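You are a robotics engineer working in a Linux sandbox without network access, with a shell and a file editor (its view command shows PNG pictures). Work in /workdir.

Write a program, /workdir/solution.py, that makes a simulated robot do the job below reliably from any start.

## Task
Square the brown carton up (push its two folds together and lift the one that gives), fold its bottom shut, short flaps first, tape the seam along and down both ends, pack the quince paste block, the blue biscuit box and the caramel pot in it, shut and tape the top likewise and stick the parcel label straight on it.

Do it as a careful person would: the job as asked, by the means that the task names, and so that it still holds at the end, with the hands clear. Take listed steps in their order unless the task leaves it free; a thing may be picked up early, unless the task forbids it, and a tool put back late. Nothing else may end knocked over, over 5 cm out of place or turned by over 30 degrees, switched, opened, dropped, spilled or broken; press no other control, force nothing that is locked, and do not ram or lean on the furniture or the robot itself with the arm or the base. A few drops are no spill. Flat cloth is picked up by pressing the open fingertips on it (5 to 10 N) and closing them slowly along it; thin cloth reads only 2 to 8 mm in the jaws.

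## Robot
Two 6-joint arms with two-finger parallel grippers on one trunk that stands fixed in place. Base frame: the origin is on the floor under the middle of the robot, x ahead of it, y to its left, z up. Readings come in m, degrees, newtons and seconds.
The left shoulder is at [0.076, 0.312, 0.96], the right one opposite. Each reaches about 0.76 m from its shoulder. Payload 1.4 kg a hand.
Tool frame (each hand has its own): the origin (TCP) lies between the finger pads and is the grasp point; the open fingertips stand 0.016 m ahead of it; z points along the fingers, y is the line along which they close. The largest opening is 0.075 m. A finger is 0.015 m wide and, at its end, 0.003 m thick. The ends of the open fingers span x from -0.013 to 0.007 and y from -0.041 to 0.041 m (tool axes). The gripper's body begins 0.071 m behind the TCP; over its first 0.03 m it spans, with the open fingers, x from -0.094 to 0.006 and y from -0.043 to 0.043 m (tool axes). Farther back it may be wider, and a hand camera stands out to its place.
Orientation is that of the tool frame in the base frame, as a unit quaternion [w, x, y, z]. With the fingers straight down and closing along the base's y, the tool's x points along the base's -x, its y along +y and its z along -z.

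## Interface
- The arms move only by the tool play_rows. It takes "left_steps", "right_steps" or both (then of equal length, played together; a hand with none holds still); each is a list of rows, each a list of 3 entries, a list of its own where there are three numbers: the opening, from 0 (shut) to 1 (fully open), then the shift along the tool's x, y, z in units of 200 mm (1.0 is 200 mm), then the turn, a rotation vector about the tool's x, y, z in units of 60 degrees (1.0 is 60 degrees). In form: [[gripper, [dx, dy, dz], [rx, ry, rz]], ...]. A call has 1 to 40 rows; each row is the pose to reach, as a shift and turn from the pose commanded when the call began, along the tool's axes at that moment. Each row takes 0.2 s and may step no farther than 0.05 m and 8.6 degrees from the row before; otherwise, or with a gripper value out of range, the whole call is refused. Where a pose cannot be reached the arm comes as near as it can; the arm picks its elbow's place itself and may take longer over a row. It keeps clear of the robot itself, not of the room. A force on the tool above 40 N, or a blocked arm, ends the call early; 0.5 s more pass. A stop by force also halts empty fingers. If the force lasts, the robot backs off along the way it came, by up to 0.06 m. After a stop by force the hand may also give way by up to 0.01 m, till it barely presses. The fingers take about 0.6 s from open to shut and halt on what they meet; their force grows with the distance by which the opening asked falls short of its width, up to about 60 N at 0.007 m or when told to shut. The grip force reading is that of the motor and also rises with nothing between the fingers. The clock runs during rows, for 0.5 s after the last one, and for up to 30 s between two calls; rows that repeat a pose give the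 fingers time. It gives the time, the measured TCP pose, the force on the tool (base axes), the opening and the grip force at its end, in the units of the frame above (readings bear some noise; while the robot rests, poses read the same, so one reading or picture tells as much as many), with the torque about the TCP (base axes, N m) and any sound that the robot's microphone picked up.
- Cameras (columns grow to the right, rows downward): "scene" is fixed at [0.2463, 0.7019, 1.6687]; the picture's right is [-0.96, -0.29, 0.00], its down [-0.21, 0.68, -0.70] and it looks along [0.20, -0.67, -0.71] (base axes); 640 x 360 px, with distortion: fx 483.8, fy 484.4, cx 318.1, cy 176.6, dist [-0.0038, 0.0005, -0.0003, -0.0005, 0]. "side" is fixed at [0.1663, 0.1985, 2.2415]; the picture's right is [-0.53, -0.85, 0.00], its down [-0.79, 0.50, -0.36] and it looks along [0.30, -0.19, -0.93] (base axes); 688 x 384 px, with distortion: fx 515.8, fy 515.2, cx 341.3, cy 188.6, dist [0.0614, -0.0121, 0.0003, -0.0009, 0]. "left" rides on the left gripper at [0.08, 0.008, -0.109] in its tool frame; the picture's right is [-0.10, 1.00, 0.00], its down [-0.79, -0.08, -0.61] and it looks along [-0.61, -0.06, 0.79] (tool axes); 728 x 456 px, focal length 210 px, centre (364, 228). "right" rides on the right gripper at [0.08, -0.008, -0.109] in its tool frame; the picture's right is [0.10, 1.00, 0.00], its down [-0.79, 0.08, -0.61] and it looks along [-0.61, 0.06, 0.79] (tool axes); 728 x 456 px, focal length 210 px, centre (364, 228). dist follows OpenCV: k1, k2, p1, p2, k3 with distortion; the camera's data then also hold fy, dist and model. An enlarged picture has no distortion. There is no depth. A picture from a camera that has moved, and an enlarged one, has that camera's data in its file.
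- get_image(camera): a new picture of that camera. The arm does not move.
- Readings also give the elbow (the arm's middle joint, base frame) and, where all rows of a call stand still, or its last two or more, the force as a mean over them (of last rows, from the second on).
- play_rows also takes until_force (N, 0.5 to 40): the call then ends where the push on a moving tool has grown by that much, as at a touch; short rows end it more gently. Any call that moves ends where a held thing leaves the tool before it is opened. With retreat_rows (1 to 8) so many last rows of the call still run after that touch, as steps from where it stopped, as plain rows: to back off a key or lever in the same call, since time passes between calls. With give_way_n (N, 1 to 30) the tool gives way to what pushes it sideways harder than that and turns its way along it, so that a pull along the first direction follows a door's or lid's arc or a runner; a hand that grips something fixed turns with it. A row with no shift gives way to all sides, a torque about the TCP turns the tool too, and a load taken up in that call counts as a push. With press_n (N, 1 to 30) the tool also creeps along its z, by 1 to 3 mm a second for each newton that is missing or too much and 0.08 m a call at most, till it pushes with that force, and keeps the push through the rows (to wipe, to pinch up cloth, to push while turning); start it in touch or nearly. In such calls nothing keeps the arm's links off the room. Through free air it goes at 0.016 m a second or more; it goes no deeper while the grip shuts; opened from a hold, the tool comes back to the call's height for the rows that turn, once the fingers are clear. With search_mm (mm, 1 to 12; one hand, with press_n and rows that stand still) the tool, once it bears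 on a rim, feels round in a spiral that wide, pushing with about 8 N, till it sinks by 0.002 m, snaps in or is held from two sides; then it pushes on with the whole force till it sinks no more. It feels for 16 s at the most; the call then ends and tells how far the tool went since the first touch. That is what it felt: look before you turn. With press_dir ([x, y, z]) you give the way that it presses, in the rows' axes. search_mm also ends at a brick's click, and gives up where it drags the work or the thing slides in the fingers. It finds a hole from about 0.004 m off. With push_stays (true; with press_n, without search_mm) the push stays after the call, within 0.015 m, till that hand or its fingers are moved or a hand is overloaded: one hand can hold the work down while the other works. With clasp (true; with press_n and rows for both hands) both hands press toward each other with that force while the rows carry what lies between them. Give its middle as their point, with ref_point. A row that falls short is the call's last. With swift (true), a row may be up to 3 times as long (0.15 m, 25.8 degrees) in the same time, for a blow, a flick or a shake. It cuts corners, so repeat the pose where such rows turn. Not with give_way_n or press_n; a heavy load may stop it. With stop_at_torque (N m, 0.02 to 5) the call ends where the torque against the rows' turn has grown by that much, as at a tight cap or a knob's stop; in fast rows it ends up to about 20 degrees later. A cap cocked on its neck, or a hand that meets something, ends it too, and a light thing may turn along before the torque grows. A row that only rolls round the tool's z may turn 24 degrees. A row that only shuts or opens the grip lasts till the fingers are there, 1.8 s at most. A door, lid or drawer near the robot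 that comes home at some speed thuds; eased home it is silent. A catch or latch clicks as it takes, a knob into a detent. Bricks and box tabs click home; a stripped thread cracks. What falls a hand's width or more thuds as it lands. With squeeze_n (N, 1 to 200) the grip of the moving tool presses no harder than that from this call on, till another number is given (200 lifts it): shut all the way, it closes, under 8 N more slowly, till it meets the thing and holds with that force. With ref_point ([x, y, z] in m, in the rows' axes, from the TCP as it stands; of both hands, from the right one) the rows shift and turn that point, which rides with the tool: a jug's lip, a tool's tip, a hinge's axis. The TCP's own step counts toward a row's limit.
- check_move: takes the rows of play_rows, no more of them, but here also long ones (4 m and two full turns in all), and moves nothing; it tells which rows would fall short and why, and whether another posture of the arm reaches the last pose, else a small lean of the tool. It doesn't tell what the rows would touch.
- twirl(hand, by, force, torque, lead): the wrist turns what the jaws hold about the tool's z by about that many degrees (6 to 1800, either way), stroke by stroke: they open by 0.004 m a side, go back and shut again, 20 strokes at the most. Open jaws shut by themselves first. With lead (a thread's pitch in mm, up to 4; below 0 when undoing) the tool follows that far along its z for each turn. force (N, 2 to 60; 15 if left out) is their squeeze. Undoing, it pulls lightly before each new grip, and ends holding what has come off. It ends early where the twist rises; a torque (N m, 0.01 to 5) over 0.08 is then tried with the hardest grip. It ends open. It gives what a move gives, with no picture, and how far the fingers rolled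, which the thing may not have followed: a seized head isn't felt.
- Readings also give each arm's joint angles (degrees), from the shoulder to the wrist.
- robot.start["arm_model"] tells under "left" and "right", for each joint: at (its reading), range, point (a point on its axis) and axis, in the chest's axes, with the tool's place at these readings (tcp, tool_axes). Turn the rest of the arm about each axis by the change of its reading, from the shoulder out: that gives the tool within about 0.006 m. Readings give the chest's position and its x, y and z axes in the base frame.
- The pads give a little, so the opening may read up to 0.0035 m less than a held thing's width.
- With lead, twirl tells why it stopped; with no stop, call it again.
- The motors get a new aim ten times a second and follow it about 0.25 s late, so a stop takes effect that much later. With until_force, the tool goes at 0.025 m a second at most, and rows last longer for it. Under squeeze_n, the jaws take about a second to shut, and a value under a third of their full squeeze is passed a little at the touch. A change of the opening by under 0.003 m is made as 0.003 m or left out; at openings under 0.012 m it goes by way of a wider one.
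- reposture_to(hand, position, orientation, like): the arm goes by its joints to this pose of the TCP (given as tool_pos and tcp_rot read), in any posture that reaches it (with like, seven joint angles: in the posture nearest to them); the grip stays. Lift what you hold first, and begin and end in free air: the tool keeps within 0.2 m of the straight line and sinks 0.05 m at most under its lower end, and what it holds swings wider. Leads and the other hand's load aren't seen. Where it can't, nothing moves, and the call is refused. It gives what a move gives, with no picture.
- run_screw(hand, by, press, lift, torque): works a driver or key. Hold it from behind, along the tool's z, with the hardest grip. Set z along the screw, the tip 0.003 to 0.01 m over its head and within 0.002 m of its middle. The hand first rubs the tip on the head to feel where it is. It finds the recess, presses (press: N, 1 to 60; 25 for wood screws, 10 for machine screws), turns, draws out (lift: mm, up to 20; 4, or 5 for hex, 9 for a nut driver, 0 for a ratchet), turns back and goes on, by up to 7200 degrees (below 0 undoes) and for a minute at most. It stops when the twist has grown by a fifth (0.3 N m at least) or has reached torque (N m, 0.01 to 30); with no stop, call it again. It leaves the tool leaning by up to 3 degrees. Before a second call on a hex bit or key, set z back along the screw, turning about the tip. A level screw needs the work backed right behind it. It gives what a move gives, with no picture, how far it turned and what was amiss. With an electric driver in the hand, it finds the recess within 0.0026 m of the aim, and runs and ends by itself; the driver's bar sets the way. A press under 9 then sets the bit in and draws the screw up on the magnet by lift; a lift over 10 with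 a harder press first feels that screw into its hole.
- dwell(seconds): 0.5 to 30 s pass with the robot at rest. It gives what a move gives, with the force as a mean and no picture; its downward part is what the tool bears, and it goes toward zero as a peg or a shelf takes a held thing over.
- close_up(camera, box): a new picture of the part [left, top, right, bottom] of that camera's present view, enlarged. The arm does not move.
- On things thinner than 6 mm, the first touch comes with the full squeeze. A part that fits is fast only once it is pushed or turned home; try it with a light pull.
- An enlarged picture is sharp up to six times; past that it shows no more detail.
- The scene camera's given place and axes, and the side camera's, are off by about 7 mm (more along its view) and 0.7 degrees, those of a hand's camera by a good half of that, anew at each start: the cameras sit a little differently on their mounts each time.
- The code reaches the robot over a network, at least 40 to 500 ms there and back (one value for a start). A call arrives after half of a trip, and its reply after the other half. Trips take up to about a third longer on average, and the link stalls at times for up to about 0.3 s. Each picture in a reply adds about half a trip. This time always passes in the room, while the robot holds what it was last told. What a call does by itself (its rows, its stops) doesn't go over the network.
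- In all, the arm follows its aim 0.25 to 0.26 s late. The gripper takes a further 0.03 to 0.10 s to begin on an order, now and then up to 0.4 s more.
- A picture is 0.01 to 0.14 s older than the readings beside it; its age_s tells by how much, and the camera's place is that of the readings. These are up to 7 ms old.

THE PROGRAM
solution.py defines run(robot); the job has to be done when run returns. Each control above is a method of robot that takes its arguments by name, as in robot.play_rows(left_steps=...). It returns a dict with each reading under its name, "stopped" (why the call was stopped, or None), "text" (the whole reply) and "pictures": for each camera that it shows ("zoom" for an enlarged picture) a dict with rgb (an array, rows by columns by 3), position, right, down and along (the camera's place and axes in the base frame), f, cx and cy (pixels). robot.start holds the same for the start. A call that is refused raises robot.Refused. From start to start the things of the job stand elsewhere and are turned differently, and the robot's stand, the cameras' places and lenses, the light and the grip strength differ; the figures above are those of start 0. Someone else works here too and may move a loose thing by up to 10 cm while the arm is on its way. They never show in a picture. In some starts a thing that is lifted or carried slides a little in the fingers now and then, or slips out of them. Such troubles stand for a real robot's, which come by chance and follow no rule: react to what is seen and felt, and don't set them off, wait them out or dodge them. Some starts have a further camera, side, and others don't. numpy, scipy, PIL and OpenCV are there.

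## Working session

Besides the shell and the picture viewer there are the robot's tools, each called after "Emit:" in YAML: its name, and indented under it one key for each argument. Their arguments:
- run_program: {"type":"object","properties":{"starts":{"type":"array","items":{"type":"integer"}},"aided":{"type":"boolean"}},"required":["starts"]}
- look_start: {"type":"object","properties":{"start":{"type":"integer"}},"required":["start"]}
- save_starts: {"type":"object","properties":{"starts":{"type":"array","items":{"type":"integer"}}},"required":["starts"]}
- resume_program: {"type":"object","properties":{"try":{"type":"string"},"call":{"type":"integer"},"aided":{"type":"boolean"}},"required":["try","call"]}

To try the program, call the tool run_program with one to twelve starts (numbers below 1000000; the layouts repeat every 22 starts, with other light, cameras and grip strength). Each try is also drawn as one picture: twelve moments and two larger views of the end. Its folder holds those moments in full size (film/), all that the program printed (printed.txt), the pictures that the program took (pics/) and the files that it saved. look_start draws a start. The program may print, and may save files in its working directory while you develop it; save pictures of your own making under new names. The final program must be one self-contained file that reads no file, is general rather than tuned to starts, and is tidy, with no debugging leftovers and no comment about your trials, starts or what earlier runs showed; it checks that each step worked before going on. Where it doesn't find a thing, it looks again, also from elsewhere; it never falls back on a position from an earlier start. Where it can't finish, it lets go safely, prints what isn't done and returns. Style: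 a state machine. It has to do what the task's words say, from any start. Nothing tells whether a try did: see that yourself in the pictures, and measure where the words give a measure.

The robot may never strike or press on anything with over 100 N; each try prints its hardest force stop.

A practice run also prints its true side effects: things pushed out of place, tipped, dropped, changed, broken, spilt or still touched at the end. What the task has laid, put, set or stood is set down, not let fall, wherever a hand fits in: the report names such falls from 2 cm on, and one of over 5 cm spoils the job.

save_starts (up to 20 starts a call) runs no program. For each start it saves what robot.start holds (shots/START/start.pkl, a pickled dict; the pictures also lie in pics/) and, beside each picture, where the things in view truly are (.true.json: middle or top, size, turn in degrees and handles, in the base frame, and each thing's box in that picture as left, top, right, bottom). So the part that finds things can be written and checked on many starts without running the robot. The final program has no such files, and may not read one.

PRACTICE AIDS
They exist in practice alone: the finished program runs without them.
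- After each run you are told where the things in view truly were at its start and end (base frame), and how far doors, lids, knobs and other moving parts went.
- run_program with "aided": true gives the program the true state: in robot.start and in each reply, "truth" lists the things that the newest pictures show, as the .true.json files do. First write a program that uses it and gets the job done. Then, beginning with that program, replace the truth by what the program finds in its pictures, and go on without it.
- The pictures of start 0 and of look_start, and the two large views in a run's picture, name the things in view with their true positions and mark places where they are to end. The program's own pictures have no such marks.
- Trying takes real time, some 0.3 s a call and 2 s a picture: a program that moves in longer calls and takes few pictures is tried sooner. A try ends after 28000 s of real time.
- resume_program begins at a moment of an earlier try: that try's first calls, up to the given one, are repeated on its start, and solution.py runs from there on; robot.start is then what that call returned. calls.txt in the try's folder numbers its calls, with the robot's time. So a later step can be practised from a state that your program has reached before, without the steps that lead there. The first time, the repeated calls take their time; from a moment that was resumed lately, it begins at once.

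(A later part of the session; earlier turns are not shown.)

```bash
cd /workdir/src; cat a_geometry.py b_rig.py
```

```text
import itertools
import math
import re

import cv2
import numpy as np
from scipy.optimize import least_squares
from scipy.spatial.transform import Rotation

# ================================================================ geometry
# Lengths are in metres and angles in degrees; a pose is a 4 x 4 matrix.

X, Y, Z = np.eye(3)
HANDS = ("left", "right")


class Trouble(Exception):
    """A step did not have its effect; the state machine looks again and decides."""


def sind(a):
    return math.sin(math.radians(a))


def cosd(a):
    return math.cos(math.radians(a))


def vec(*a):
    return np.array(a, float)


def norm(v):
    return float(np.linalg.norm(v))


def unit(v):
    return np.asarray(v, float) / norm(v)


def cross(a, b):
    return vec(a[1] * b[2] - a[2] * b[1], a[2] * b[0] - a[0] * b[2], a[0] * b[1] - a[1] * b[0])


def spin(v):
    """The rotation matrix of a rotation vector in degrees."""
    return cv2.Rodrigues(np.radians(np.asarray(v, float)))[0]


def rot(axis, degrees):
    return spin(unit(axis) * degrees)


def rotvec(R):
    return np.degrees(Rotation.from_matrix(R).as_rotvec())


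def angle_between(A, B):
    return math.degrees(math.acos(min(1.0, max(-1.0, (np.sum(A[:3, :3] * B[:3, :3]) - 1) / 2))))


def pose(p=(0, 0, 0), R=None):
    T = np.eye(4)
    T[:3, 3] = p
    if R is not None:
        T[:3, :3] = R
    return T


def placed(x, y, z, yaw):
    return pose((x, y, z), rot(Z, yaw))


def inv(T):
    return pose(-T[:3, :3].T @ T[:3, 3], T[:3, :3].T)


def apply(T, p):
    return np.asarray(p, float) @ T[:3, :3].T + T[:3, 3]


def shifted(T, d):
    return pose(T[:3, 3] + d, T[:3, :3])


def turned(T, axis, degrees, about):
    R = rot(axis, degrees)
    return pose(about + R @ (T[:3, 3] - about), R @ T[:3, :3])


def blend(A, B, s):
    return pose(A[:3, 3] + s * (B[:3, 3] - A[:3, 3]), A[:3, :3] @ spin(s * rotvec(A[:3, :3].T @ B[:3, :3])))


def aim(z, x):
    """Tool axes with the fingers along z and the camera's side as near to x as can be."""
    z = unit(z)
    x = unit(x - np.dot(x, z) * z)
    return np.column_stack([x, cross(z, x), z])


def wrap(a, period=360.0):
    return (a + period / 2) % period - period / 2


def heading(v):
    return math.degrees(math.atan2(v[1], v[0]))


def toward(degrees, pitch=0.0):
    """The direction with this heading, pitched down."""
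    return vec(cosd(degrees) * cosd(pitch), sind(degrees) * cosd(pitch), -sind(pitch))


# ================================================================ arm kinematics

LIMITS = np.array([[-148, 173], [-88, 118], [25, 175], [-88, 88], [2, 178], [-118, 118]], float)
UPPER_ARM, FOREARM, WRIST_LINK = 0.264, vec(0.245, 0, 0.06), 0.074
WRIST_IN_TOOL = vec(-0.044, 0, -0.1663)
TOOL_AT_ZERO = np.column_stack([-Z, Y, X])
TIP = vec(0, 0, 0.016)
MOTOR_GIVE = np.degrees(1 / vec(80, 80, 80, 10, 10, 10))   # degrees for a newton metre, seen in the readings
GEAR_GIVE = vec(0.05, 0.05, 0.05, 0.5, 0.5, 0.5)           # the same behind the readings
HAND_MIDDLE, BORNE = vec(-0.03, 0, -0.1), vec(0, 24, 12, 9, 13, 9)


def side_of(hand):
    return 1 if hand == "left" else -1


def arm_base(hand):
    return vec(0.06, 0.3 * side_of(hand), 0.96)


def chain(hand, q):
    """A point on each joint's axis, the axes, and the tool's pose at joint angles q."""
    s = side_of(hand)
    R = spin((0, 0, -s * q[0]))
    across = R[:, 1]
    shoulder = arm_base(hand) + 0.02 * R[:, 0]
    elbow = shoulder + R @ spin((0, q[1], 0)) @ (UPPER_ARM * Z)
    joint = elbow + R @ spin((0, q[1] + q[2] - 90, 0)) @ FOREARM
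    R = R @ spin((0, q[1] + q[2] + q[3] - 90, 0))
    wrist, swing = joint + WRIST_LINK * R[:, 0], s * R[:, 2]
    R = R @ spin((0, 0, s * (q[4] - 90))) @ spin((-s * q[5], 0, 0)) @ TOOL_AT_ZERO
    points = np.array([arm_base(hand), shoulder, elbow, joint, wrist, wrist])
    axes = np.array([-s * Z, across, across, across, swing, -s * R[:, 2]])
    return points, axes, pose(wrist - R @ WRIST_IN_TOOL, R)


def forward(hand, q):
    return chain(hand, q)[2]


def levers(hand, q, point):
    """How a point of the tool moves for a radian of each joint; one row a joint."""
    points, axes, T = chain(hand, q)
    return np.cross(axes, apply(T, point) - points)


def inverse(hand, T):
    """Joint angles for a tool pose; beyond the arm's length the elbow's angle falls below its limit."""
    s = side_of(hand)
    w = apply(T, WRIST_IN_TOOL) - arm_base(hand)
    yaw = heading(w)
    M = spin((0, 0, -yaw)) @ T[:3, :3] @ TOOL_AT_ZERO.T
    pitch = math.atan2(-M[2, 0], M[0, 0])
    swing = math.asin(max(-1.0, min(1.0, M[1, 0])))
    roll = math.atan2(-M[1, 2], M[1, 1])
    r = math.hypot(w[0], w[1]) - 0.02 - WRIST_LINK * math.cos(pitch)
    h = w[2] + WRIST_LINK * math.sin(pitch)
    fore = norm(FOREARM)
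    stretch = (r * r + h * h - UPPER_ARM ** 2 - fore ** 2) / (2 * UPPER_ARM * fore)
    bend = math.acos(max(-1.0, min(1.0, stretch)))
    q2 = math.atan2(r, h) - math.atan2(fore * math.sin(bend), UPPER_ARM + fore * math.cos(bend))
    q3 = bend + math.atan2(FOREARM[2], FOREARM[0])
    q = np.degrees([0, q2, q3, pitch - q2 - q3 + math.pi / 2, s * swing + math.pi / 2, -s * roll])
    q[0], q[3] = -s * yaw, wrap(q[3])
    q[2] -= 100 * max(0.0, stretch - 1)
    return q


def sag(hand, q):
    """How far the arm's weight turns the joints beyond their readings."""
    return -GEAR_GIVE * BORNE * levers(hand, q, HAND_MIDDLE)[:, 2]


def at_point(p, R, point=TIP):
    """The tool pose with these axes that has its given point at p."""
    return pose(np.asarray(p, float) - R @ point, R)


# ================================================================ pictures


class View:
    """A picture with its camera's place; maps between pixels and the base frame."""

    def __init__(self, picture, camera, fix=np.eye(4)):
        self.camera = camera
        self.rgb = np.ascontiguousarray(picture["rgb"])
        axes = np.column_stack([picture["right"], picture["down"], picture["along"]])
        self.T = fix @ pose(picture["position"], Rotation.from_matrix(axes).as_matrix())
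        self.f = vec(picture["f"], picture.get("fy", picture["f"]))
        self.c = vec(picture["cx"], picture["cy"]) - 0.5
        if picture.get("dist") is not None:
            K = np.array([[self.f[0], 0, self.c[0]], [0, self.f[1], self.c[1]], [0, 0, 1]])
            self.rgb = cv2.undistort(self.rgb, K, np.asarray(picture["dist"], float))

    def project(self, p):
        q = (np.asarray(p, float) - self.T[:3, 3]) @ self.T[:3, :3]
        return q[..., :2] / np.maximum(q[..., 2:], 1e-3) * self.f + self.c

    def bearing(self, uv):
        """Unit rays in the camera's own axes."""
        n = (np.asarray(uv, float) - self.c) / self.f
        n = np.concatenate([n, np.ones(n.shape[:-1] + (1,))], -1)
        return n / np.linalg.norm(n, axis=-1, keepdims=True)

    def on_level(self, uv, z):
        d = self.bearing(uv) @ self.T[:3, :3].T
        return self.T[:3, 3] + d * ((z - self.T[2, 3]) / d[..., 2:])


# ================================================================ moving the arms


class Rig:
    """Both arms, moved by the poses that the hands truly have in the base frame."""

    def __init__(self, robot):
        self.robot, self.now, self.heard = robot, {}, []
        self.note(robot.start)
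        self.cameras = list(robot.start["pictures"])
        self.offset = {h: np.zeros(6) for h in HANDS}           # true joint angles less their readings
        self.shift = {h: np.zeros(3) for h in HANDS}            # true places of the arms' feet less the given ones
        self.mount = {c: np.eye(4) for c in self.cameras}       # corrections of the cameras' places
        self.sent = {h: self.read_pose(h) for h in HANDS}       # the commanded pose, as the robot has it
        self.cmd = dict(self.sent)                              # the same, as a true pose
        self.width = {h: min(0.075, self.opening(h)) for h in HANDS}
        self.load = {h: None for h in HANDS}
        self.astray = set(HANDS)
        self.table_tone = {}

    # ---- readings

    def note(self, reply):
        self.now.update({k: v for k, v in reply.items() if k != "pictures"})
        self.heard += re.findall(r"rip|snap|thud", " ".join(re.findall(r"heard.*", reply["text"])))
        return reply

    def joints(self, hand):
        return np.delete(self.now[hand + "_joint angles"], 2)

    def opening(self, hand):
        return self.now[hand + "_opening"]

    def read_pose(self, hand):
        return pose(self.now[hand + "_tool_pos"], forward(hand, self.joints(hand))[:3, :3])

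    def true_pose(self, hand, q):
        return shifted(forward(hand, q + self.offset[hand] + sag(hand, q)), self.shift[hand])

    def tool(self, hand):
        """Where the hand truly is."""
        q = self.joints(hand)
        strain = np.clip(inverse(hand, self.sent[hand]) - q, -30, 30)
        return self.true_pose(hand, q - strain * GEAR_GIVE / MOTOR_GIVE)

    # ---- from true poses to commands

    def motors(self, hand, T):
        q = inverse(hand, shifted(T, -self.shift[hand]))
        return q - self.offset[hand] - sag(hand, q)

    def room(self, hand, T):
        """Degrees left to the nearest joint limit."""
        q = self.motors(hand, T)
        return float(np.minimum(q - LIMITS[:, 0], LIMITS[:, 1] - q).min())

    def eased(self, hand, T, point=TIP, margin=3.0):
        """The reachable pose that has the point where T has it and is turned least from T."""
        if self.room(hand, T) >= margin:
            return T
        low, high, goal = LIMITS[:, 0] + margin, LIMITS[:, 1] - margin, apply(T, point) - self.shift[hand]
        start = np.clip(self.motors(hand, T), low + 0.1, high - 0.1)
        error = self.offset[hand] + sag(hand, start)

        def misfit(q):
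            S = forward(hand, q + error)
            return np.r_[3000 * (apply(S, point) - goal), 40 * (S - T)[:3, :3].ravel()]
        return self.true_pose(hand, least_squares(misfit, start, bounds=(low, high), xtol=1e-4, ftol=1e-5).x)

    def order(self, hand, T, force=None, point=TIP):
        """The command that makes the soft arm rest at T, bearing its load, while its point pushes with this force."""
        T = self.eased(hand, T, point)
        loads = [l for l in (self.load[hand], None if force is None else (force, point)) if l is not None]
        if not loads:
            return T
        q = self.motors(hand, T)
        q = q + (MOTOR_GIVE + GEAR_GIVE) * sum(levers(hand, q + self.offset[hand], p) @ f for f, p in loads)
        return self.true_pose(hand, np.clip(q, LIMITS[:, 0] + 1, LIMITS[:, 1] - 1))

    def command(self, hand, T):
        return forward(hand, self.motors(hand, self.eased(hand, T, margin=0.5)))

    # ---- moves

    def play(self, paths, widths=None, carrying=False, **options):
        """Plays a list of poses for each hand, one a row; returns why it was stopped, or None."""
        count = max(len(p) for p in paths.values())
        plan = []
        for i in range(count):
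            row = {}
            for h, path in paths.items():
                T = path[min(i, len(path) - 1)]
                w = (widths or {}).get(h, self.width[h])
                row[h] = (T, self.command(h, T), w if np.isscalar(w) else w[min(i, len(w) - 1)])
            plan.append(row)
        while plan:
            plan = self.within_steps(plan)
            part = plan[:40]
            rows = {h + "_steps": [self.row(h, *row[h][1:]) for row in part] for h in paths}
            reply = self.note(self.robot.play_rows(**rows, **options))
            stop = reply["stopped"]
            short = [h for h in paths if any(k.startswith(h + " hand out of reach") for k in reply)]
            last = re.search(r"(?:stopped in|arm can:) row (\d+)", reply["text"])
            done = min(int(last.group(1)), len(part)) if last else len(part)
            for h in paths:
                self.cmd[h], self.sent[h], self.width[h] = part[done - 1][h]
                if stop or h in short:
                    self.sent[h] = self.read_pose(h)
                    self.cmd[h] = self.true_pose(h, self.joints(h))
                    self.astray.add(h)
            if short:
                return "out of reach"
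            if stop and "left the tool" not in reply["text"]:
                return stop
            if stop and carrying:
                return "slipped"
            plan = plan[done - 1 if stop and last else done:]
        return None

    def within_steps(self, plan):
        """Adds rows where a step would be too long."""
        at, out = {h: (self.cmd[h], self.sent[h]) for h in plan[0]}, []
        for row in plan:
            n = self.steps({h: at[h][1] for h in row}, {h: row[h][1] for h in row}, 0.049, 8.4)
            out += [{h: (blend(at[h][0], T, k / n), blend(at[h][1], S, k / n), w) for h, (T, S, w) in row.items()} for k in range(1, n)]
            out.append(row)
            at = row
        return out

    def row(self, hand, S, width):
        D = inv(self.sent[hand]) @ S
        return [float(np.clip(width / 0.075, 0, 1)), (D[:3, 3] / 0.2).tolist(), (rotvec(D[:3, :3]) / 60).tolist()]

    @staticmethod
    def steps(at, to, step, turn):
        return max(1, math.ceil(max(max(norm(to[h][:3, 3] - at[h][:3, 3]) / step, angle_between(at[h], to[h]) / turn) for h in to)))

    def go(self, *stages, step=0.03, turn=7.0, widths=None, **options):
        """Moves in straight lines through stages, each {hand: pose}, with {"width": w} to work the jaws along."""
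        hands = [h for h in HANDS if any(h in stage for stage in stages)]
        at, width = {h: self.cmd[h] for h in hands}, {h: (widths or {}).get(h, self.width[h]) for h in hands}
        paths, jaws = {h: [] for h in hands}, {h: [] for h in hands}
        for stage in stages:
            to = {h: stage.get(h, at[h]) for h in hands}
            n = self.steps(at, to, step, turn)
            for h in hands:
                w = stage.get("width", width[h]) if h in stage else width[h]
                paths[h] += [blend(at[h], to[h], k / n) for k in range(1, n + 1)]
                jaws[h] += list(np.linspace(width[h], w, n + 1)[1:])
                width[h] = w
            at = to
        return self.play(paths, jaws, **options)

    def move(self, hand, *poses, width=None, **options):
        return self.go(*({hand: T} for T in poses), widths=None if width is None else {hand: width}, **options)

    def swing(self, hand, targets, step=0.04, turn=7.5):
        """Rows that go by the joints from the commanded pose through the targets."""
        path, a = [], self.motors(hand, self.cmd[hand])
        for B in targets:
            b, share = self.motors(hand, self.eased(hand, B, margin=0.5)), np.linspace(0, 1, 21)
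            fine = [self.true_pose(hand, a + (b - a) * s) for s in share]
            cost = np.cumsum([0] + [max(norm(P[:3, 3] - Q[:3, 3]) / step, angle_between(P, Q) / turn) for P, Q in zip(fine, fine[1:])])
            marks = np.linspace(0, cost[-1], max(1, math.ceil(cost[-1])) + 1)[1:]
            path += [self.true_pose(hand, a + (b - a) * s) for s in np.interp(marks, cost, share)]
            a = b
        return path

    def travel(self, widths=None, carrying=False, **ways):
        """Moves the named hands through free air, by their joints, to a pose or through a list of them."""
        for h in self.astray & set(ways):
            self.sync(h)
        return self.play({h: self.swing(h, w if isinstance(w, list) else [w]) for h, w in ways.items()}, widths, carrying)

    def sync(self, hand):
        """An absolute move to where the hand is meant to be, after which the commanded pose is known again."""
        q = np.clip(self.motors(hand, self.cmd[hand]), LIMITS[:, 0] + 2, LIMITS[:, 1] - 2)
        S = forward(hand, q)
        x, y, z, w = Rotation.from_matrix(S[:3, :3]).as_quat()
        try:
            self.note(self.robot.reposture_to(hand=hand, position=S[:3, 3].tolist(), orientation=[w, x, y, z], like=np.insert(q, 2, 0).tolist()))
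        except self.robot.Refused:
            return
        self.sent[hand], self.cmd[hand] = S, self.true_pose(hand, q)
        self.astray.discard(hand)

    def settle(self, point=TIP, within=0.002, **goals):
        """Adds to the command what the joints' friction has left undone."""
        for _ in range(3):
            off = {h: apply(T, point) - apply(self.tool(h), point) for h, T in goals.items()}
            stage = {h: shifted(self.cmd[h], d) for h, d in off.items() if within < norm(d) < 0.025}
            if not stage:
                break
            self.go(stage)

    def jaws(self, squeeze=None, rows=2, **widths):
        return self.play({h: [self.cmd[h]] * rows for h in widths}, widths, **({"squeeze_n": squeeze} if squeeze else {}))

    def wait(self, seconds):
        self.note(self.robot.dwell(seconds=seconds))

    # ---- pictures

    def view(self, reply, camera, name):
        fix = self.mount[camera]
        if camera in HANDS:
            fix = self.tool(camera) @ fix @ inv(forward(camera, self.joints(camera)))
        view = View(reply["pictures"][name], camera, fix)
        view.colours, self.table_tone[camera] = colours_of(view, self.table_tone.get(camera) if name == "zoom" else None)
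        return view

    def look(self, camera):
        return self.view(self.note(self.robot.get_image(camera=camera)), camera, camera)

    def zoom(self, camera, box):
        return self.view(self.note(self.robot.close_up(camera=camera, box=[float(b) for b in box])), camera, "zoom")
```

```bash
cd /workdir/src; cat c_models.py d_vision.py e_survey.py devtools.py mk.py off.py
```

```text
# ================================================================ the things

TABLE = 0.74
OTHER, TOP, CARDBOARD, WHITE, DARK, RED, BLUE, AMBER, UNSEEN = range(9)   # colours; TOP is the table's


def prism(outline, low, high):
    return np.array([(x, y, z) for z in (low, high) for x, y in outline])


def oblong(length, width, x=0.0, y=0.0):
    return [(x + a * length / 2, y + b * width / 2) for a, b in ((1, 1), (-1, 1), (-1, -1), (1, -1))]


def disc(radius, x=0.0, y=0.0):
    return [(x + radius * cosd(a), y + radius * sind(a)) for a in range(0, 360, 18)]


class Kind:
    """What a thing looks like: convex bodies over its place on the table, its colours, and the one that tells it."""

    def __init__(self, bodies, colours, telling, period, around=(TOP,)):
        self.bodies, self.colours, self.telling, self.period, self.around = bodies, colours, telling, period, around
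        self.size = np.ptp(np.concatenate(bodies), axis=0)

    def at(self, T):
        return [apply(T, body) for body in self.bodies], self.colours, self.around


QUINCE, BISCUITS, POT, GUN, LABEL, FLAT = "quince paste block", "biscuit box", "caramel pot", "tape gun", "label", "flat carton"
GOODS = (QUINCE, BISCUITS, POT)
KINDS = {
    QUINCE: Kind([prism(oblong(0.099, 0.051), 0.001, 0.035)], (RED, WHITE, CARDBOARD), RED, 180),
    BISCUITS: Kind([prism(oblong(0.110, 0.050), 0, 0.042)], (BLUE, WHITE), BLUE, 180),
    POT: Kind([prism(disc(0.0262), 0, 0.048)], (WHITE, AMBER, CARDBOARD, RED), WHITE, 10),
    GUN: Kind([prism(oblong(0.125, 0.022, -0.091, -0.017), 0.014, 0.044), prism(disc(0.055, 0.0325, 0.0075), 0.004, 0.054)], (RED, AMBER), RED, 360),
    LABEL: Kind([prism(oblong(0.114, 0.076), 0.0748, 0.075)], (WHITE,), WHITE, 180, (TOP, DARK)),
}

# The carton's frame lies in the middle of the squared tube: x from bottom to top, y from the right wall
# to the left one, z from the front wall, which lies on the table at first, to the back wall.

LONG, SHORT, HIGH, CARD = 0.21, 0.14, 0.101, 0.0035
FLAP, SLOT = 0.071, 0.004
WALLS = ("front", "left", "back", "right")
FLAPS = [(wall, end) for end in ("bottom", "top") for wall in WALLS]
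BOX_CORNERS = np.array(list(itertools.product((-0.5, 0.5), repeat=3)))


def wall_frame(wall, square=90.0):
    """Middle of a wall's inner face, its direction round the tube, its outward normal and its length."""
    up, foot = vec(0, -cosd(square), sind(square)), vec(0, 0, -SHORT / 2)
    if wall in ("front", "back"):
        return (foot, Y, -Z, LONG) if wall == "front" else (foot + SHORT * up, Y, Z, LONG)
    s = 1 if wall == "left" else -1
    return foot + s * LONG / 2 * Y + SHORT / 2 * up, up, s * vec(0, sind(square), cosd(square)), SHORT


def flap_frame(wall, end, angle, square=90.0):
    """Middle of a flap's hinge, the hinge's direction, the way to its edge, its outer normal and its width."""
    middle, along, out, length = wall_frame(wall, square)
    axis = X if end == "top" else -X
    hinge = middle + out * CARD / 2 + axis * (HIGH / 2 - (0 if length == LONG else 0.004))
    c, s = cosd(angle), sind(angle)
    return hinge, along, c * axis - s * out, c * out + s * axis, length - 2 * SLOT


def panels(T, square, flaps):
    """The corners of the four walls and the eight flaps."""
    boards = []
    for wall in WALLS:
        middle, along, out, length = wall_frame(wall, square)
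        boards.append(middle + out * CARD / 2 + BOX_CORNERS @ [length * along, (HIGH - (0 if length == LONG else 0.008)) * X, CARD * out])
    for wall, end in FLAPS:
        hinge, along, way, normal, width = flap_frame(wall, end, flaps.get((wall, end), 0.0), square)
        boards.append(hinge + way * FLAP / 2 + BOX_CORNERS @ [width * along, FLAP * way, CARD * normal])
    return list(apply(T, np.array(boards)))


FLAT_TO_TUBE = pose((0, SHORT / 2, SHORT / 2 + CARD))
KINDS[FLAT] = Kind(panels(FLAT_TO_TUBE, 2.0, {}), (CARDBOARD,), CARDBOARD, 180)

# The gun's own frame lies in the middle of the roller: x from the handle to the roller, y toward the blade.

ROLLER = 0.012
GUN_ON_TABLE = pose((0.1415, -0.0505, 0.029))


# ================================================================ seeing


def colours_of(view, table=None):
    """Names the colour of each pixel, judged against the table's; returns that too."""
    log = np.log(cv2.GaussianBlur(view.rgb.astype(np.float32), (0, 0), 0.7) + 6)
    tone = np.dstack([log[..., 0] - log[..., 2], log[..., 0] - log[..., 1], log.mean(2)])
    lit = tone[::3, ::3][tone[::3, ::3, 2] > 3.6]
    if table is None and len(lit):
        table = np.median(lit[lit[:, 0] < np.percentile(lit[:, 0], 4) + 0.12], axis=0)
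    warm, red, light = np.moveaxis(tone - table, 2, 0)
    colours = np.select(
        [red > 0.5 + 0.28 * warm, (warm > 1.12) & (red < 0.5 * warm), (warm > 0.56) & (red < 0.51 * warm), warm > 0.56,
         warm < -0.2, (warm > 0.12) & (light > 0.08), warm < 0.12 - 0.17 * np.clip(light, -0.7, 0)],
        [RED, AMBER, CARDBOARD, OTHER, BLUE, WHITE, TOP], DARK).astype(np.uint8)
    colours[light < -1.25] = DARK
    return colours, table


def colour_at(view, uv):
    uv = np.asarray(uv, np.float32)
    return cv2.remap(view.colours, uv[..., 0], uv[..., 1], cv2.INTER_NEAREST, borderValue=UNSEEN)


def among(found, colours):
    table = np.zeros(UNSEEN + 1, bool)
    table[list(colours)] = True
    return table[found]


def outline(view, T, bodies, spacing=5.0):
    """Points on the bodies' common outline as (corner, corner, share between them), their pixels and outward normals."""
    corners = np.concatenate(bodies)
    local = apply(inv(T), corners)
    if local[:, 2].min() < 0.015:
        return None
    uv = local[:, :2] / local[:, 2:] * view.f + view.c
    height, width = view.colours.shape
    cover, edges, first = np.zeros((height, width), np.uint8), [], 0
    for body in bodies:
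        hull = first + cv2.convexHull(uv[first:first + len(body)].astype(np.float32), returnPoints=False).ravel()
        cv2.fillConvexPoly(cover, np.int32(np.clip(uv[hull], -2e4, 2e4) * 8), 1, shift=3)
        edges.append(np.column_stack([hull, np.roll(hull, -1)]))
        first += len(body)
    edges = np.concatenate(edges)
    run = uv[edges[:, 1]] - uv[edges[:, 0]]
    length = np.linalg.norm(run, axis=1) + 1e-9
    count = np.minimum(np.round(length / spacing), 80).astype(int)
    which = np.repeat(np.arange(len(edges)), count)
    share = (np.arange(len(which)) - np.repeat(np.cumsum(count) - count, count) + 0.5) / count[which]
    a, b = edges[which].T
    points = local[a] + share[:, None] * (local[b] - local[a])
    at, normal = points[:, :2] / points[:, 2:] * view.f + view.c, (run[:, ::-1] * (1, -1) / length[:, None])[which]
    beside = np.int32(np.round(at + 2.5 * normal))
    free = (beside > 3).all(1) & (beside < (width - 4, height - 4)).all(1)
    free[free] = cover[beside[free, 1], beside[free, 0]] == 0
    return (a[free], b[free], share[free], at[free], normal[free]) if free.any() else None


def edge_near(view, at, normal, radius, inner, outer):
    """How far along each normal the colour changes from inner to outer (nan if it doesn't), and where it speaks against an edge."""
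    reach = np.arange(-radius - 3, radius + 4)
    line = (at[:, None] + reach[:, None] * normal[:, None]).astype(np.float32)
    found = colour_at(view, line)
    inside, outside = among(found, inner), among(found, outer)
    tone = cv2.remap(view.rgb, line[..., 0], line[..., 1], cv2.INTER_LINEAR).astype(np.float32)
    change = np.linalg.norm(tone[:, 2:] - tone[:, :-2], axis=2)
    gate = (inside[:, :-6] | inside[:, 1:-5]) & (outside[:, 6:] | outside[:, 5:-1])
    best = np.argmax(gate * change[:, 2:-2] / (1 + np.abs(reach[3:-3]) / radius), axis=1)
    rows = np.arange(len(at))
    before, peak, after = (change[rows, best + k] for k in (1, 2, 3))
    shift = best - radius + np.clip((after - before) / np.maximum(2 * (2 * peak - before - after), 1e-3), -1, 1)
    middle = radius + 3
    against = (found[:, middle - 3] == TOP) & (found[:, middle + 3] == TOP) | inside[:, middle - 3] & inside[:, middle + 3]
    return np.where(gate[rows, best], shift, np.nan), against


def fit(views, model, start, spread, radii=(12, 6, 3, 3), places=None, likely=None):
    """The parameters that lay the model's outlines on the pictures' edges.

    model(x) lists things as (bodies, own colours, colours around); places(x), if given, the cameras' poses.
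    Also returns, for each thing, how many outline points agree with the pictures and how many speak against them."""
    x, spread = np.array(start, float), np.asarray(spread, float)
    places = places or (lambda x: [view.T for view in views])
    f, c = np.array([view.f for view in views]), np.array([view.c for view in views])
    for radius in radii:
        marks, first, things, cameras = [], 0, model(x), places(x)
        votes = np.zeros((len(things), 2))
        for k, (bodies, inner, outer) in enumerate(things):
            for i, view in enumerate(views):
                points = outline(view, cameras[i], bodies)
                if points:
                    a, b, share, at, normal = points
                    shift, against = edge_near(view, at, normal, radius, inner, outer)
                    agree = np.abs(shift) < 2
                    votes[k] += agree.sum(), (against & ~agree).sum()
                    marks.append(np.column_stack([a + first, b + first, np.full(len(a), i), share, at + shift[:, None] * normal, normal]))
            first += sum(map(len, bodies))
        marks = np.concatenate(marks or [np.zeros((0, 8))])
        marks = marks[~np.isnan(marks[:, 4])]
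        if len(marks) < 8:
            break
        a, b, i = marks[:, :3].astype(int).T

        def misfit(x):
            corners, T = np.concatenate([body for thing in model(x) for body in thing[0]]), np.array(places(x))[i]
            local = np.einsum("nji,nj->ni", T[:, :3, :3], corners[a] + marks[:, 3:4] * (corners[b] - corners[a]) - T[:, :3, 3])
            return ((local[:, :2] / local[:, 2:] * f[i] + c[i] - marks[:, 4:6]) * marks[:, 6:]).sum(1)

        off = misfit(x)
        slope = np.column_stack([(misfit(x + 0.01 * spread * e) - off) / 0.01 for e in np.eye(len(x))])
        step, hold = np.zeros(len(x)), 2.0 * radius
        for scale in np.geomspace(radius, radius / 5, 8):
            weight = 1 / (1 + ((off + slope @ step) / scale) ** 2)
            step = np.linalg.solve(slope.T * weight @ slope + hold * np.eye(len(x)), -slope.T @ (weight * off) - hold * (x - (start if likely is None else likely)) / spread)
        x = x + step * spread
    return x, votes


# ---- top views

CELL = 0.004
GRID = np.dstack(np.meshgrid(np.arange(0.2, 1.0, CELL), np.arange(-0.9, 0.62, CELL), indexing="ij"))


def top_view(views, z):
    """For each colour, the share of the views that show it at each cell of a level; hands in the way don't count."""
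    points = np.dstack([GRID, np.full(GRID.shape[:2], z)])
    counts = np.zeros((UNSEEN + 1,) + GRID.shape[:2], np.float32)
    for view in views:
        found = colour_at(view, view.project(points))
        counts += found == np.arange(UNSEEN + 1)[:, None, None]
    return counts / (counts[:UNSEEN].sum(0) - 0.7 * counts[DARK] + 0.3)


def stamp(kind, yaw, grown=0):
    half = int(np.abs(np.concatenate(kind.bodies)[:, :2]).max() * 1.3 / CELL) + 8
    mask = np.zeros((2 * half + 1, 2 * half + 1), np.uint8)
    for body in kind.bodies:
        cv2.fillConvexPoly(mask, cv2.convexHull(np.int32(((body @ rot(Z, yaw).T)[:, 1::-1] / CELL + half) * 8)), 1, shift=3)
    return cv2.dilate(mask, np.ones((2 * grown + 1,) * 2, np.uint8)).astype(np.float32)


def candidates(views, kind, count=3):
    """The likeliest places of a thing on the table, as (x, y, yaw)."""
    high = np.concatenate(kind.bodies)[:, 2].max()
    low, top = top_view(views, TABLE + max(0.008, high - 0.036)), top_view(views, TABLE + high - 0.003)
    own = top[list(kind.colours)].sum(0)
    inside = own + low[kind.telling] + top[WHITE] * (WHITE in kind.colours)
    scores, yaws = [], np.arange(0, kind.period, 10.0) - kind.period // 20 * 10
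    for yaw in yaws:
        core = stamp(kind, yaw)
        ring = stamp(kind, yaw, 5) - stamp(kind, yaw, 2)
        scores.append(cv2.filter2D(inside, -1, core / core.sum()) - 1.5 * cv2.filter2D(own, -1, ring / ring.sum()))
    turn, score, found = np.argmax(scores, axis=0), np.max(scores, axis=0), []
    for _ in range(count):
        cell = np.unravel_index(np.argmax(score), score.shape)
        found.append(vec(*GRID[cell], yaws[turn[cell]]))
        score[np.linalg.norm(GRID - GRID[cell], axis=2) < 0.04] = -9
    return found


def on_table(x):
    return placed(x[0], x[1], TABLE, x[2])


def agreement(votes):
    return votes[0] / (votes[0] + votes[1] + 12.0)


def refine(views, name, guess, radii=(12, 6, 3, 3)):
    """A thing's place near a guess, and how well the pictures agree with it."""
    kind = KINDS[name]
    x, votes = fit(views, lambda x: [kind.at(on_table(x))], guess, (0.02, 0.02, 15 if kind.period > 10 else 1e-3), radii)
    return x, agreement(votes[0]), votes[0][0]


def find(views, name, taken=()):
    """A thing's place as (x, y, yaw), or None."""
    tries = [refine(views, name, guess) for guess in candidates(views, KINDS[name], 4)]
    tries = [t for t in tries if all(norm(t[0][:2] - other[:2]) > 0.04 for other in taken)]
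    x, share, _ = max(tries, key=lambda t: t[1], default=(None, 0, 0))
    return x if share > 0.6 else None


# ================================================================ calibration
# The joints stand some degrees off their readings. Things of known size, seen from several
# postures, fit all pictures only with the right offsets, which gives these and the cameras' true places.

POSTURES = np.array([(-3, -12, 104, 57, 81, -15), (29, -7, 110, 59, 90, -56), (40, -12, 134, 26, 128, 45), (14, 38, 63, 64, 89, -20),
                     (9, 27, 62, 55, 72, 35), (-13, 40, 48, 70, 55, -35), (-30, -2, 110, 60, 52, 20), (-3, -8, 89, 51, 68, -75),
                     (7, -28, 102, 61, 80, -5), (25, 5, 80, 62, 105, 70)], float)


class Calibration:
    """Fits offsets and mounts to shots of (view as read, joint readings or None)."""

    def __init__(self, shots):
        self.views = [view for view, _ in shots]
        self.cameras = sorted({view.camera for view in self.views})
        self.seats = [view.T if q is None else inv(forward(view.camera, q)) @ view.T for view, q in shots]
        self.sagged = [None if q is None else q + sag(view.camera, q) for view, q in shots]
        self.seat = {view.camera: seat for view, seat in zip(self.views, self.seats)}
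        self.spread = np.concatenate([vec(0.7, 0.5, 0.6, 3, 2.5, 2.5)] * 2 + [vec(15, 8, 6, 15, 8, 6)] +
                                     [vec(2, 2, 3.5, 0.25, 0.25, 0.25) * (1 if c in HANDS else 1.7) for c in self.cameras])
        self.x = np.zeros(len(self.spread))

    def unpack(self, x):
        x = x[:len(self.spread)].reshape(-1, 6)
        mount = {c: self.seat[c] @ pose(d[:3] / 1000, spin(d[3:])) @ inv(self.seat[c]) for c, d in zip(self.cameras, x[3:])}
        return dict(zip(HANDS, x[:2])), dict(zip(HANDS, x[2].reshape(2, 3) / 1000)), mount

    def places(self, x):
        offset, shift, mount = self.unpack(x)
        return [(np.eye(4) if q is None else shifted(forward(c, q + offset[c]), shift[c])) @ mount[c] @ seat
                for c, q, seat in zip((view.camera for view in self.views), self.sagged, self.seats)]

    def improve(self, things, radii):
        """Refits everything to the things, {name: place}; returns their new places and the agreement."""
        n = len(self.spread)

        def model(x):
            return [KINDS[name].at(on_table(p)) for name, p in zip(things, x[n:].reshape(-1, 3))]
        spread = np.concatenate([self.spread] + [(0.05, 0.05, 10 if KINDS[name].period > 10 else 1e-3) for name in things])
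        x, votes = fit(self.views, model, np.concatenate([self.x, *things.values()]), spread, radii, self.places, np.r_[np.zeros(n), np.ravel(list(things.values()))])
        self.x = x[:n]
        for view, T in zip(self.views, self.places(x)):
            view.T = T
        return dict(zip(things, x[n:].reshape(-1, 3))), agreement(votes.sum(0))


# ---------------------------------------------------------------- DEV ONLY
import pickle, base64, copy, traceback, time
from PIL import Image
np.set_printoptions(precision=4, suppress=True, linewidth=200)


class Spy:
    def __init__(self, robot, n):
        self._r = robot; self.n = n; self.start = robot.start; self.Refused = robot.Refused; self.last = None
    def __getattr__(self, name):
        f = getattr(self._r, name)
        def g(**k):
            r = f(**k); self.n += 1; self.last = r
            extra = [l for l in r['text'].split('\n') if not any(l.startswith(p) for p in ('t:', 'left_', 'right_', 'chest', 'taken', 'left joints allow', 'right joints allow', 'stops so far')) and 'times; it has' not in l]
            if extra and name not in ('check_move','reposture_to'): print('   [%d %s]' % (self.n, name), ' | '.join(extra).replace('; the commanded pose is now the measured one','')[:200])
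            return r
        return g

def plain(o):
    return o
SAVED = {}
def mark(rig, name, extra=None):
    SAVED[name] = pickle.dumps(dict(n=rig.robot.n, rig={k: v for k, v in rig.__dict__.items() if k != 'robot'}, extra=extra))
    pickle.dump(SAVED, open('marks.pkl', 'wb'))
    print('MARK', name, rig.robot.n, 't', rig.now.get('t'))

def begin(robot):
    st = pickle.loads(base64.b64decode(RESUME)) if RESUME else None
    rig = Rig.__new__(Rig)
    spy = Spy(robot, st['n'] if st else 0)
    if st:
        rig.__dict__.update(st['rig']); rig.robot = spy
    else:
        rig.__init__(spy)
    return rig, (st['extra'] if st else None)

def save(view, name, extra=None):
    Image.fromarray(view.rgb).save(name + '.png'); pickle.dump(dict(T=view.T, f=view.f, c=view.c, camera=view.camera, extra=extra), open(name + '.pkl', 'wb'))

def status(rig, tag='', hands=HANDS):
    out = []
    for h in hands:
        T = rig.tool(h); C = rig.cmd[h]
        out.append('%s p%s e%s %.1fd F%s o%.1f' % (h[0].upper(), fm(T[:3, 3] * 1000), fm((T[:3, 3] - C[:3, 3]) * 1000), angle_between(T, C), fm(rig.now[h+'_wrist_force']), rig.opening(h) * 1000))
    print(tag, ' | '.join(out))

def fm(v, d=0):
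    return '(' + ','.join(('%.' + str(d) + 'f') % a for a in v) + ')'

def zoom_at(rig, camera, p, half, name=None):
    w = rig.look(camera)
    q = apply(inv(w.T), p); uv = w.project(p); r = half / q[2] * w.f[0]
    H, W = w.rgb.shape[:2]
    z = rig.zoom(camera, [max(0, uv[0] - r * W / H), max(0, uv[1] - r), min(W, uv[0] + r * W / H), min(H, uv[1] + r)])
    if name: save(z, name)
    return z

def truth(rig):
    return {t['name']: t for t in rig.now.get('truth') or []}

def true_carton(th, square=None):
    if not isinstance(th, dict): th = truth(th)
    for n in ('left', 'right', 'back'):
        t = th.get(f'brown carton {n} wall')
        if t: square = t['now'] if n != 'back' else 180 - t['now']
    if square is None: square = 90
    A, B, fl = [], [], {}
    for n, t in th.items():
        w = n.split()
        if n == 'brown carton': A.append(vec(0, 0, -0.07175)); B.append(t['centre'])
        elif n.endswith('wall'):
            m, _, o, _ = wall_frame(w[2], square); A.append(m + o * CARD / 2); B.append(t['centre'])
        elif n.endswith('flap'):
            h, _, d, _, _ = flap_frame(w[2], w[3], t['now'], square); A += [h, h + d * FLAP / 2]; B += [t['pivot'], t['centre']]; fl[w[2], w[3]] = t['now']
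    A, B = np.array(A), np.array(B)
    if len(A) < 3: return None, square, fl
    R = Rotation.align_vectors(B - B.mean(0), A - A.mean(0))[0].as_matrix()
    T = pose(B.mean(0) - R @ A.mean(0), R)
    true_carton.res = np.abs(apply(T, A) - B).max()
    return T, square, fl

def show_truth(rig, tag=''):
    T, sq, fl = true_carton(rig)
    if T is None: print(tag, 'T: ?'); return
    print(tag, 'T: sq%.1f' % sq, ' '.join('%s%s=%.0f' % (k[0][0], k[1][0], v) for k, v in sorted(fl.items()) if abs(v) > 0.9), 'p' + fm(T[:3, 3] * 1000), 'x' + fm(T[:3, 0], 2), 'y' + fm(T[:3, 1], 2))

def view_pose(rig, hand, target, direction, dist, floor=0.80):
    best = None
    for roll in range(0, 360, 10):
        for off in (0, 10, 20, 28):
            for sw in (-30, -15, 0, 15, 30):
                d = rot(X, sw) @ rot(Y, -off) @ Z
                d0 = unit(direction)
                A = aim(d0, rot(d0, roll) @ unit(np.cross(d0, vec(0.3, 0.5, 0.2))))
                R = A @ aim(d, X).T
                T = pose(vec(*target) - d0 * dist - R @ vec(0.08, 0, -0.109), R)
                low = min(apply(T, p)[2] for p in [(0, .045, .016), (0, -.045, .016), (-.094, .045, -.07), (-.094, -.045, -.07), (0.1, 0, -0.11)])
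                s = min(rig.room(hand, T), 15) - abs(sw) * 0.1 - max(0, floor - low) * 2000
                if best is None or s > best[0]: best = (s, T)
    return best

PAL=np.uint8([(120,0,120),(60,90,130),(200,160,100),(255,255,255),(40,40,40),(255,0,0),(0,0,255),(255,200,0),(0,255,0)])
TRUE_NAME={QUINCE:'quince paste block',BISCUITS:'blue biscuit box',POT:'caramel pot',GUN:'red tape gun',LABEL:'parcel label'}
def true_place(th,name):
    if name==FLAT:
        T=true_carton(th)[0]@inv(FLAT_TO_TUBE); return vec(T[0,3],T[1,3],heading(T[:3,0]))
    t=th.get(TRUE_NAME[name])
    return vec(np.nan,np.nan,np.nan) if t is None else vec(*t['centre'][:2],t['yaw']+(90 if name==LABEL else 0))
def wrap3(d,kind): return vec(d[0],d[1],wrap(d[2],kind.period))
import sys, pickle, base64, glob, os, io
exp=sys.argv[1]; res=''
if len(sys.argv)>2:
    a=sys.argv[2].split(':'); run=glob.glob(f'/workdir/runs/{int(a[0]):03d}_'+('start'+a[1] if len(a)>1 else '*'))[0]
    m=pickle.load(open(run+'/marks.pkl','rb'))[sys.argv[3]]
    res=base64.b64encode(m).decode()
    class U(pickle.Unpickler):
        def find_class(s,mod,name):
            try: return super().find_class(mod,name)
            except Exception: return type(name,(),{})
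    print('try',os.path.basename(run),'call',U(io.BytesIO(m)).load()['n'])
os.chdir('/workdir/src')
s=''.join(open(p).read() for p in sorted(glob.glob('?_*.py')))
if exp!='final': s+=open('devtools.py').read()+f'\nRESUME={res!r}\n'+open(exp).read()
compile(s,'solution.py','exec')
open('/workdir/solution.py','w').write(s)
import os,pickle,json,glob,sys
for p in sorted(glob.glob('/workdir/src/?_*.py'))+['/workdir/src/devtools.py']: exec(compile(open(p).read(),p,'exec'))
def start(i): return pickle.load(open(f'/workdir/shots/{i}/start.pkl','rb'))
def true0(i):
    th={}
    for f in glob.glob(f'/workdir/shots/{i%22}/pics/*.true.json')+glob.glob(f'/workdir/shots/{i%22+22}/pics/*.true.json'):
        for t in json.load(open(f))['things']: th.setdefault(t['name'],t)
    return th
def rundir(n):
    a=str(n).split(':'); return glob.glob(f'/workdir/runs/{int(a[0]):03d}_'+('start'+a[1] if len(a)>1 else '*'))[0]
def loadv(n,name):
    b=rundir(n)+'/'+name
    v=View.__new__(View); v.camera='scene'; v.__dict__.update(pickle.load(open(b+'.pkl','rb'))); v.rgb=np.array(Image.open(b+'.png').convert('RGB')); return v
def loadp(path):
    d=json.load(open(path.replace('.png','.json'))); d['rgb']=np.array(Image.open(path).convert('RGB')); return View(d,path.split('_')[-1][:-4])
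def ortho(v,origin,ex,ey,xr,yr,res,grid=0.02):
    """image columns along ex, rows along -ey"""
    xs=np.arange(xr[0],xr[1],res); ys=np.arange(yr[1],yr[0],-res)
    P=np.asarray(origin)+xs[None,:,None]*ex+ys[:,None,None]*ey
    uv=v.project(P).astype('f4'); im=cv2.remap(v.rgb,uv[...,0],uv[...,1],cv2.INTER_LINEAR)
    im=np.clip((im/255.)**0.7*255*1.15,0,255).astype('u1')
    if grid:
        for g in np.arange(math.ceil(xr[0]/grid),xr[1]/grid):
            c=int(round((g*grid-xr[0])/res))
            if c<im.shape[1]: im[::5,c]=(255,255,0); cv2.putText(im,'%d'%round(g*grid*1000),(c+1,10),0,0.35,(255,255,255),1)
        for g in np.arange(math.ceil(yr[0]/grid),yr[1]/grid):
            r=int(round((yr[1]-g*grid)/res))
            if r<im.shape[0]: im[r,::5]=(255,255,0); cv2.putText(im,'%d'%round(g*grid*1000),(1,r-1),0,0.35,(255,255,255),1)
    return im
def put(ims,cols=2,out='/tmp/m.png'):
    h=max(i.shape[0] for i in ims); w=max(i.shape[1] for i in ims)
    W=np.zeros((h*((len(ims)+cols-1)//cols),w*cols,3),'u1')
    for j,i in enumerate(ims): W[(j//cols)*h:(j//cols)*h+i.shape[0],(j%cols)*w:(j%cols)*w+i.shape[1]]=i if i.ndim==3 else i[...,None]
    Image.fromarray(W).save(out)
def mkview(d):
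    v=View.__new__(View); v.__dict__.update(d); return v
def survey(n):
    V,th=pickle.load(open(rundir(n)+'/survey.pkl','rb')); return [mkview(d) for d in V],th
def line(im,v,P,col,closed=True):
    P=np.asarray(P)
    if (apply(inv(v.T),P)[:,2]>0.03).all(): cv2.polylines(im,[np.int32(np.clip(v.project(P),-3000,3000)*16)],closed,col,1,cv2.LINE_AA,4)
def draw_truth(v,th):
    im=v.rgb.copy()
    for n,t in th.items():
        if 'carton' in n or 'size' not in t or 'gun' in n or 'feeder' in n: continue
        s=vec(*t['size'])/2; R=rot(Z,t['yaw']); c=np.array(t['centre'])
        line(im,v,[c+R@(s*(a,b,1)) for a,b in ((1,1),(1,-1),(-1,-1),(-1,1))],(0,255,0))
    C,sq,fl=true_carton(th)
    for w,e in FLAPS:
        if w in ('back','left') or sq>20:
            h,a,d,n,wd=flap_frame(w,e,fl.get((w,e),0),sq); line(im,v,apply(C,[h+a*wd/2,h+a*wd/2+d*FLAP,h-a*wd/2+d*FLAP,h-a*wd/2]),(255,255,0))
    return im
```

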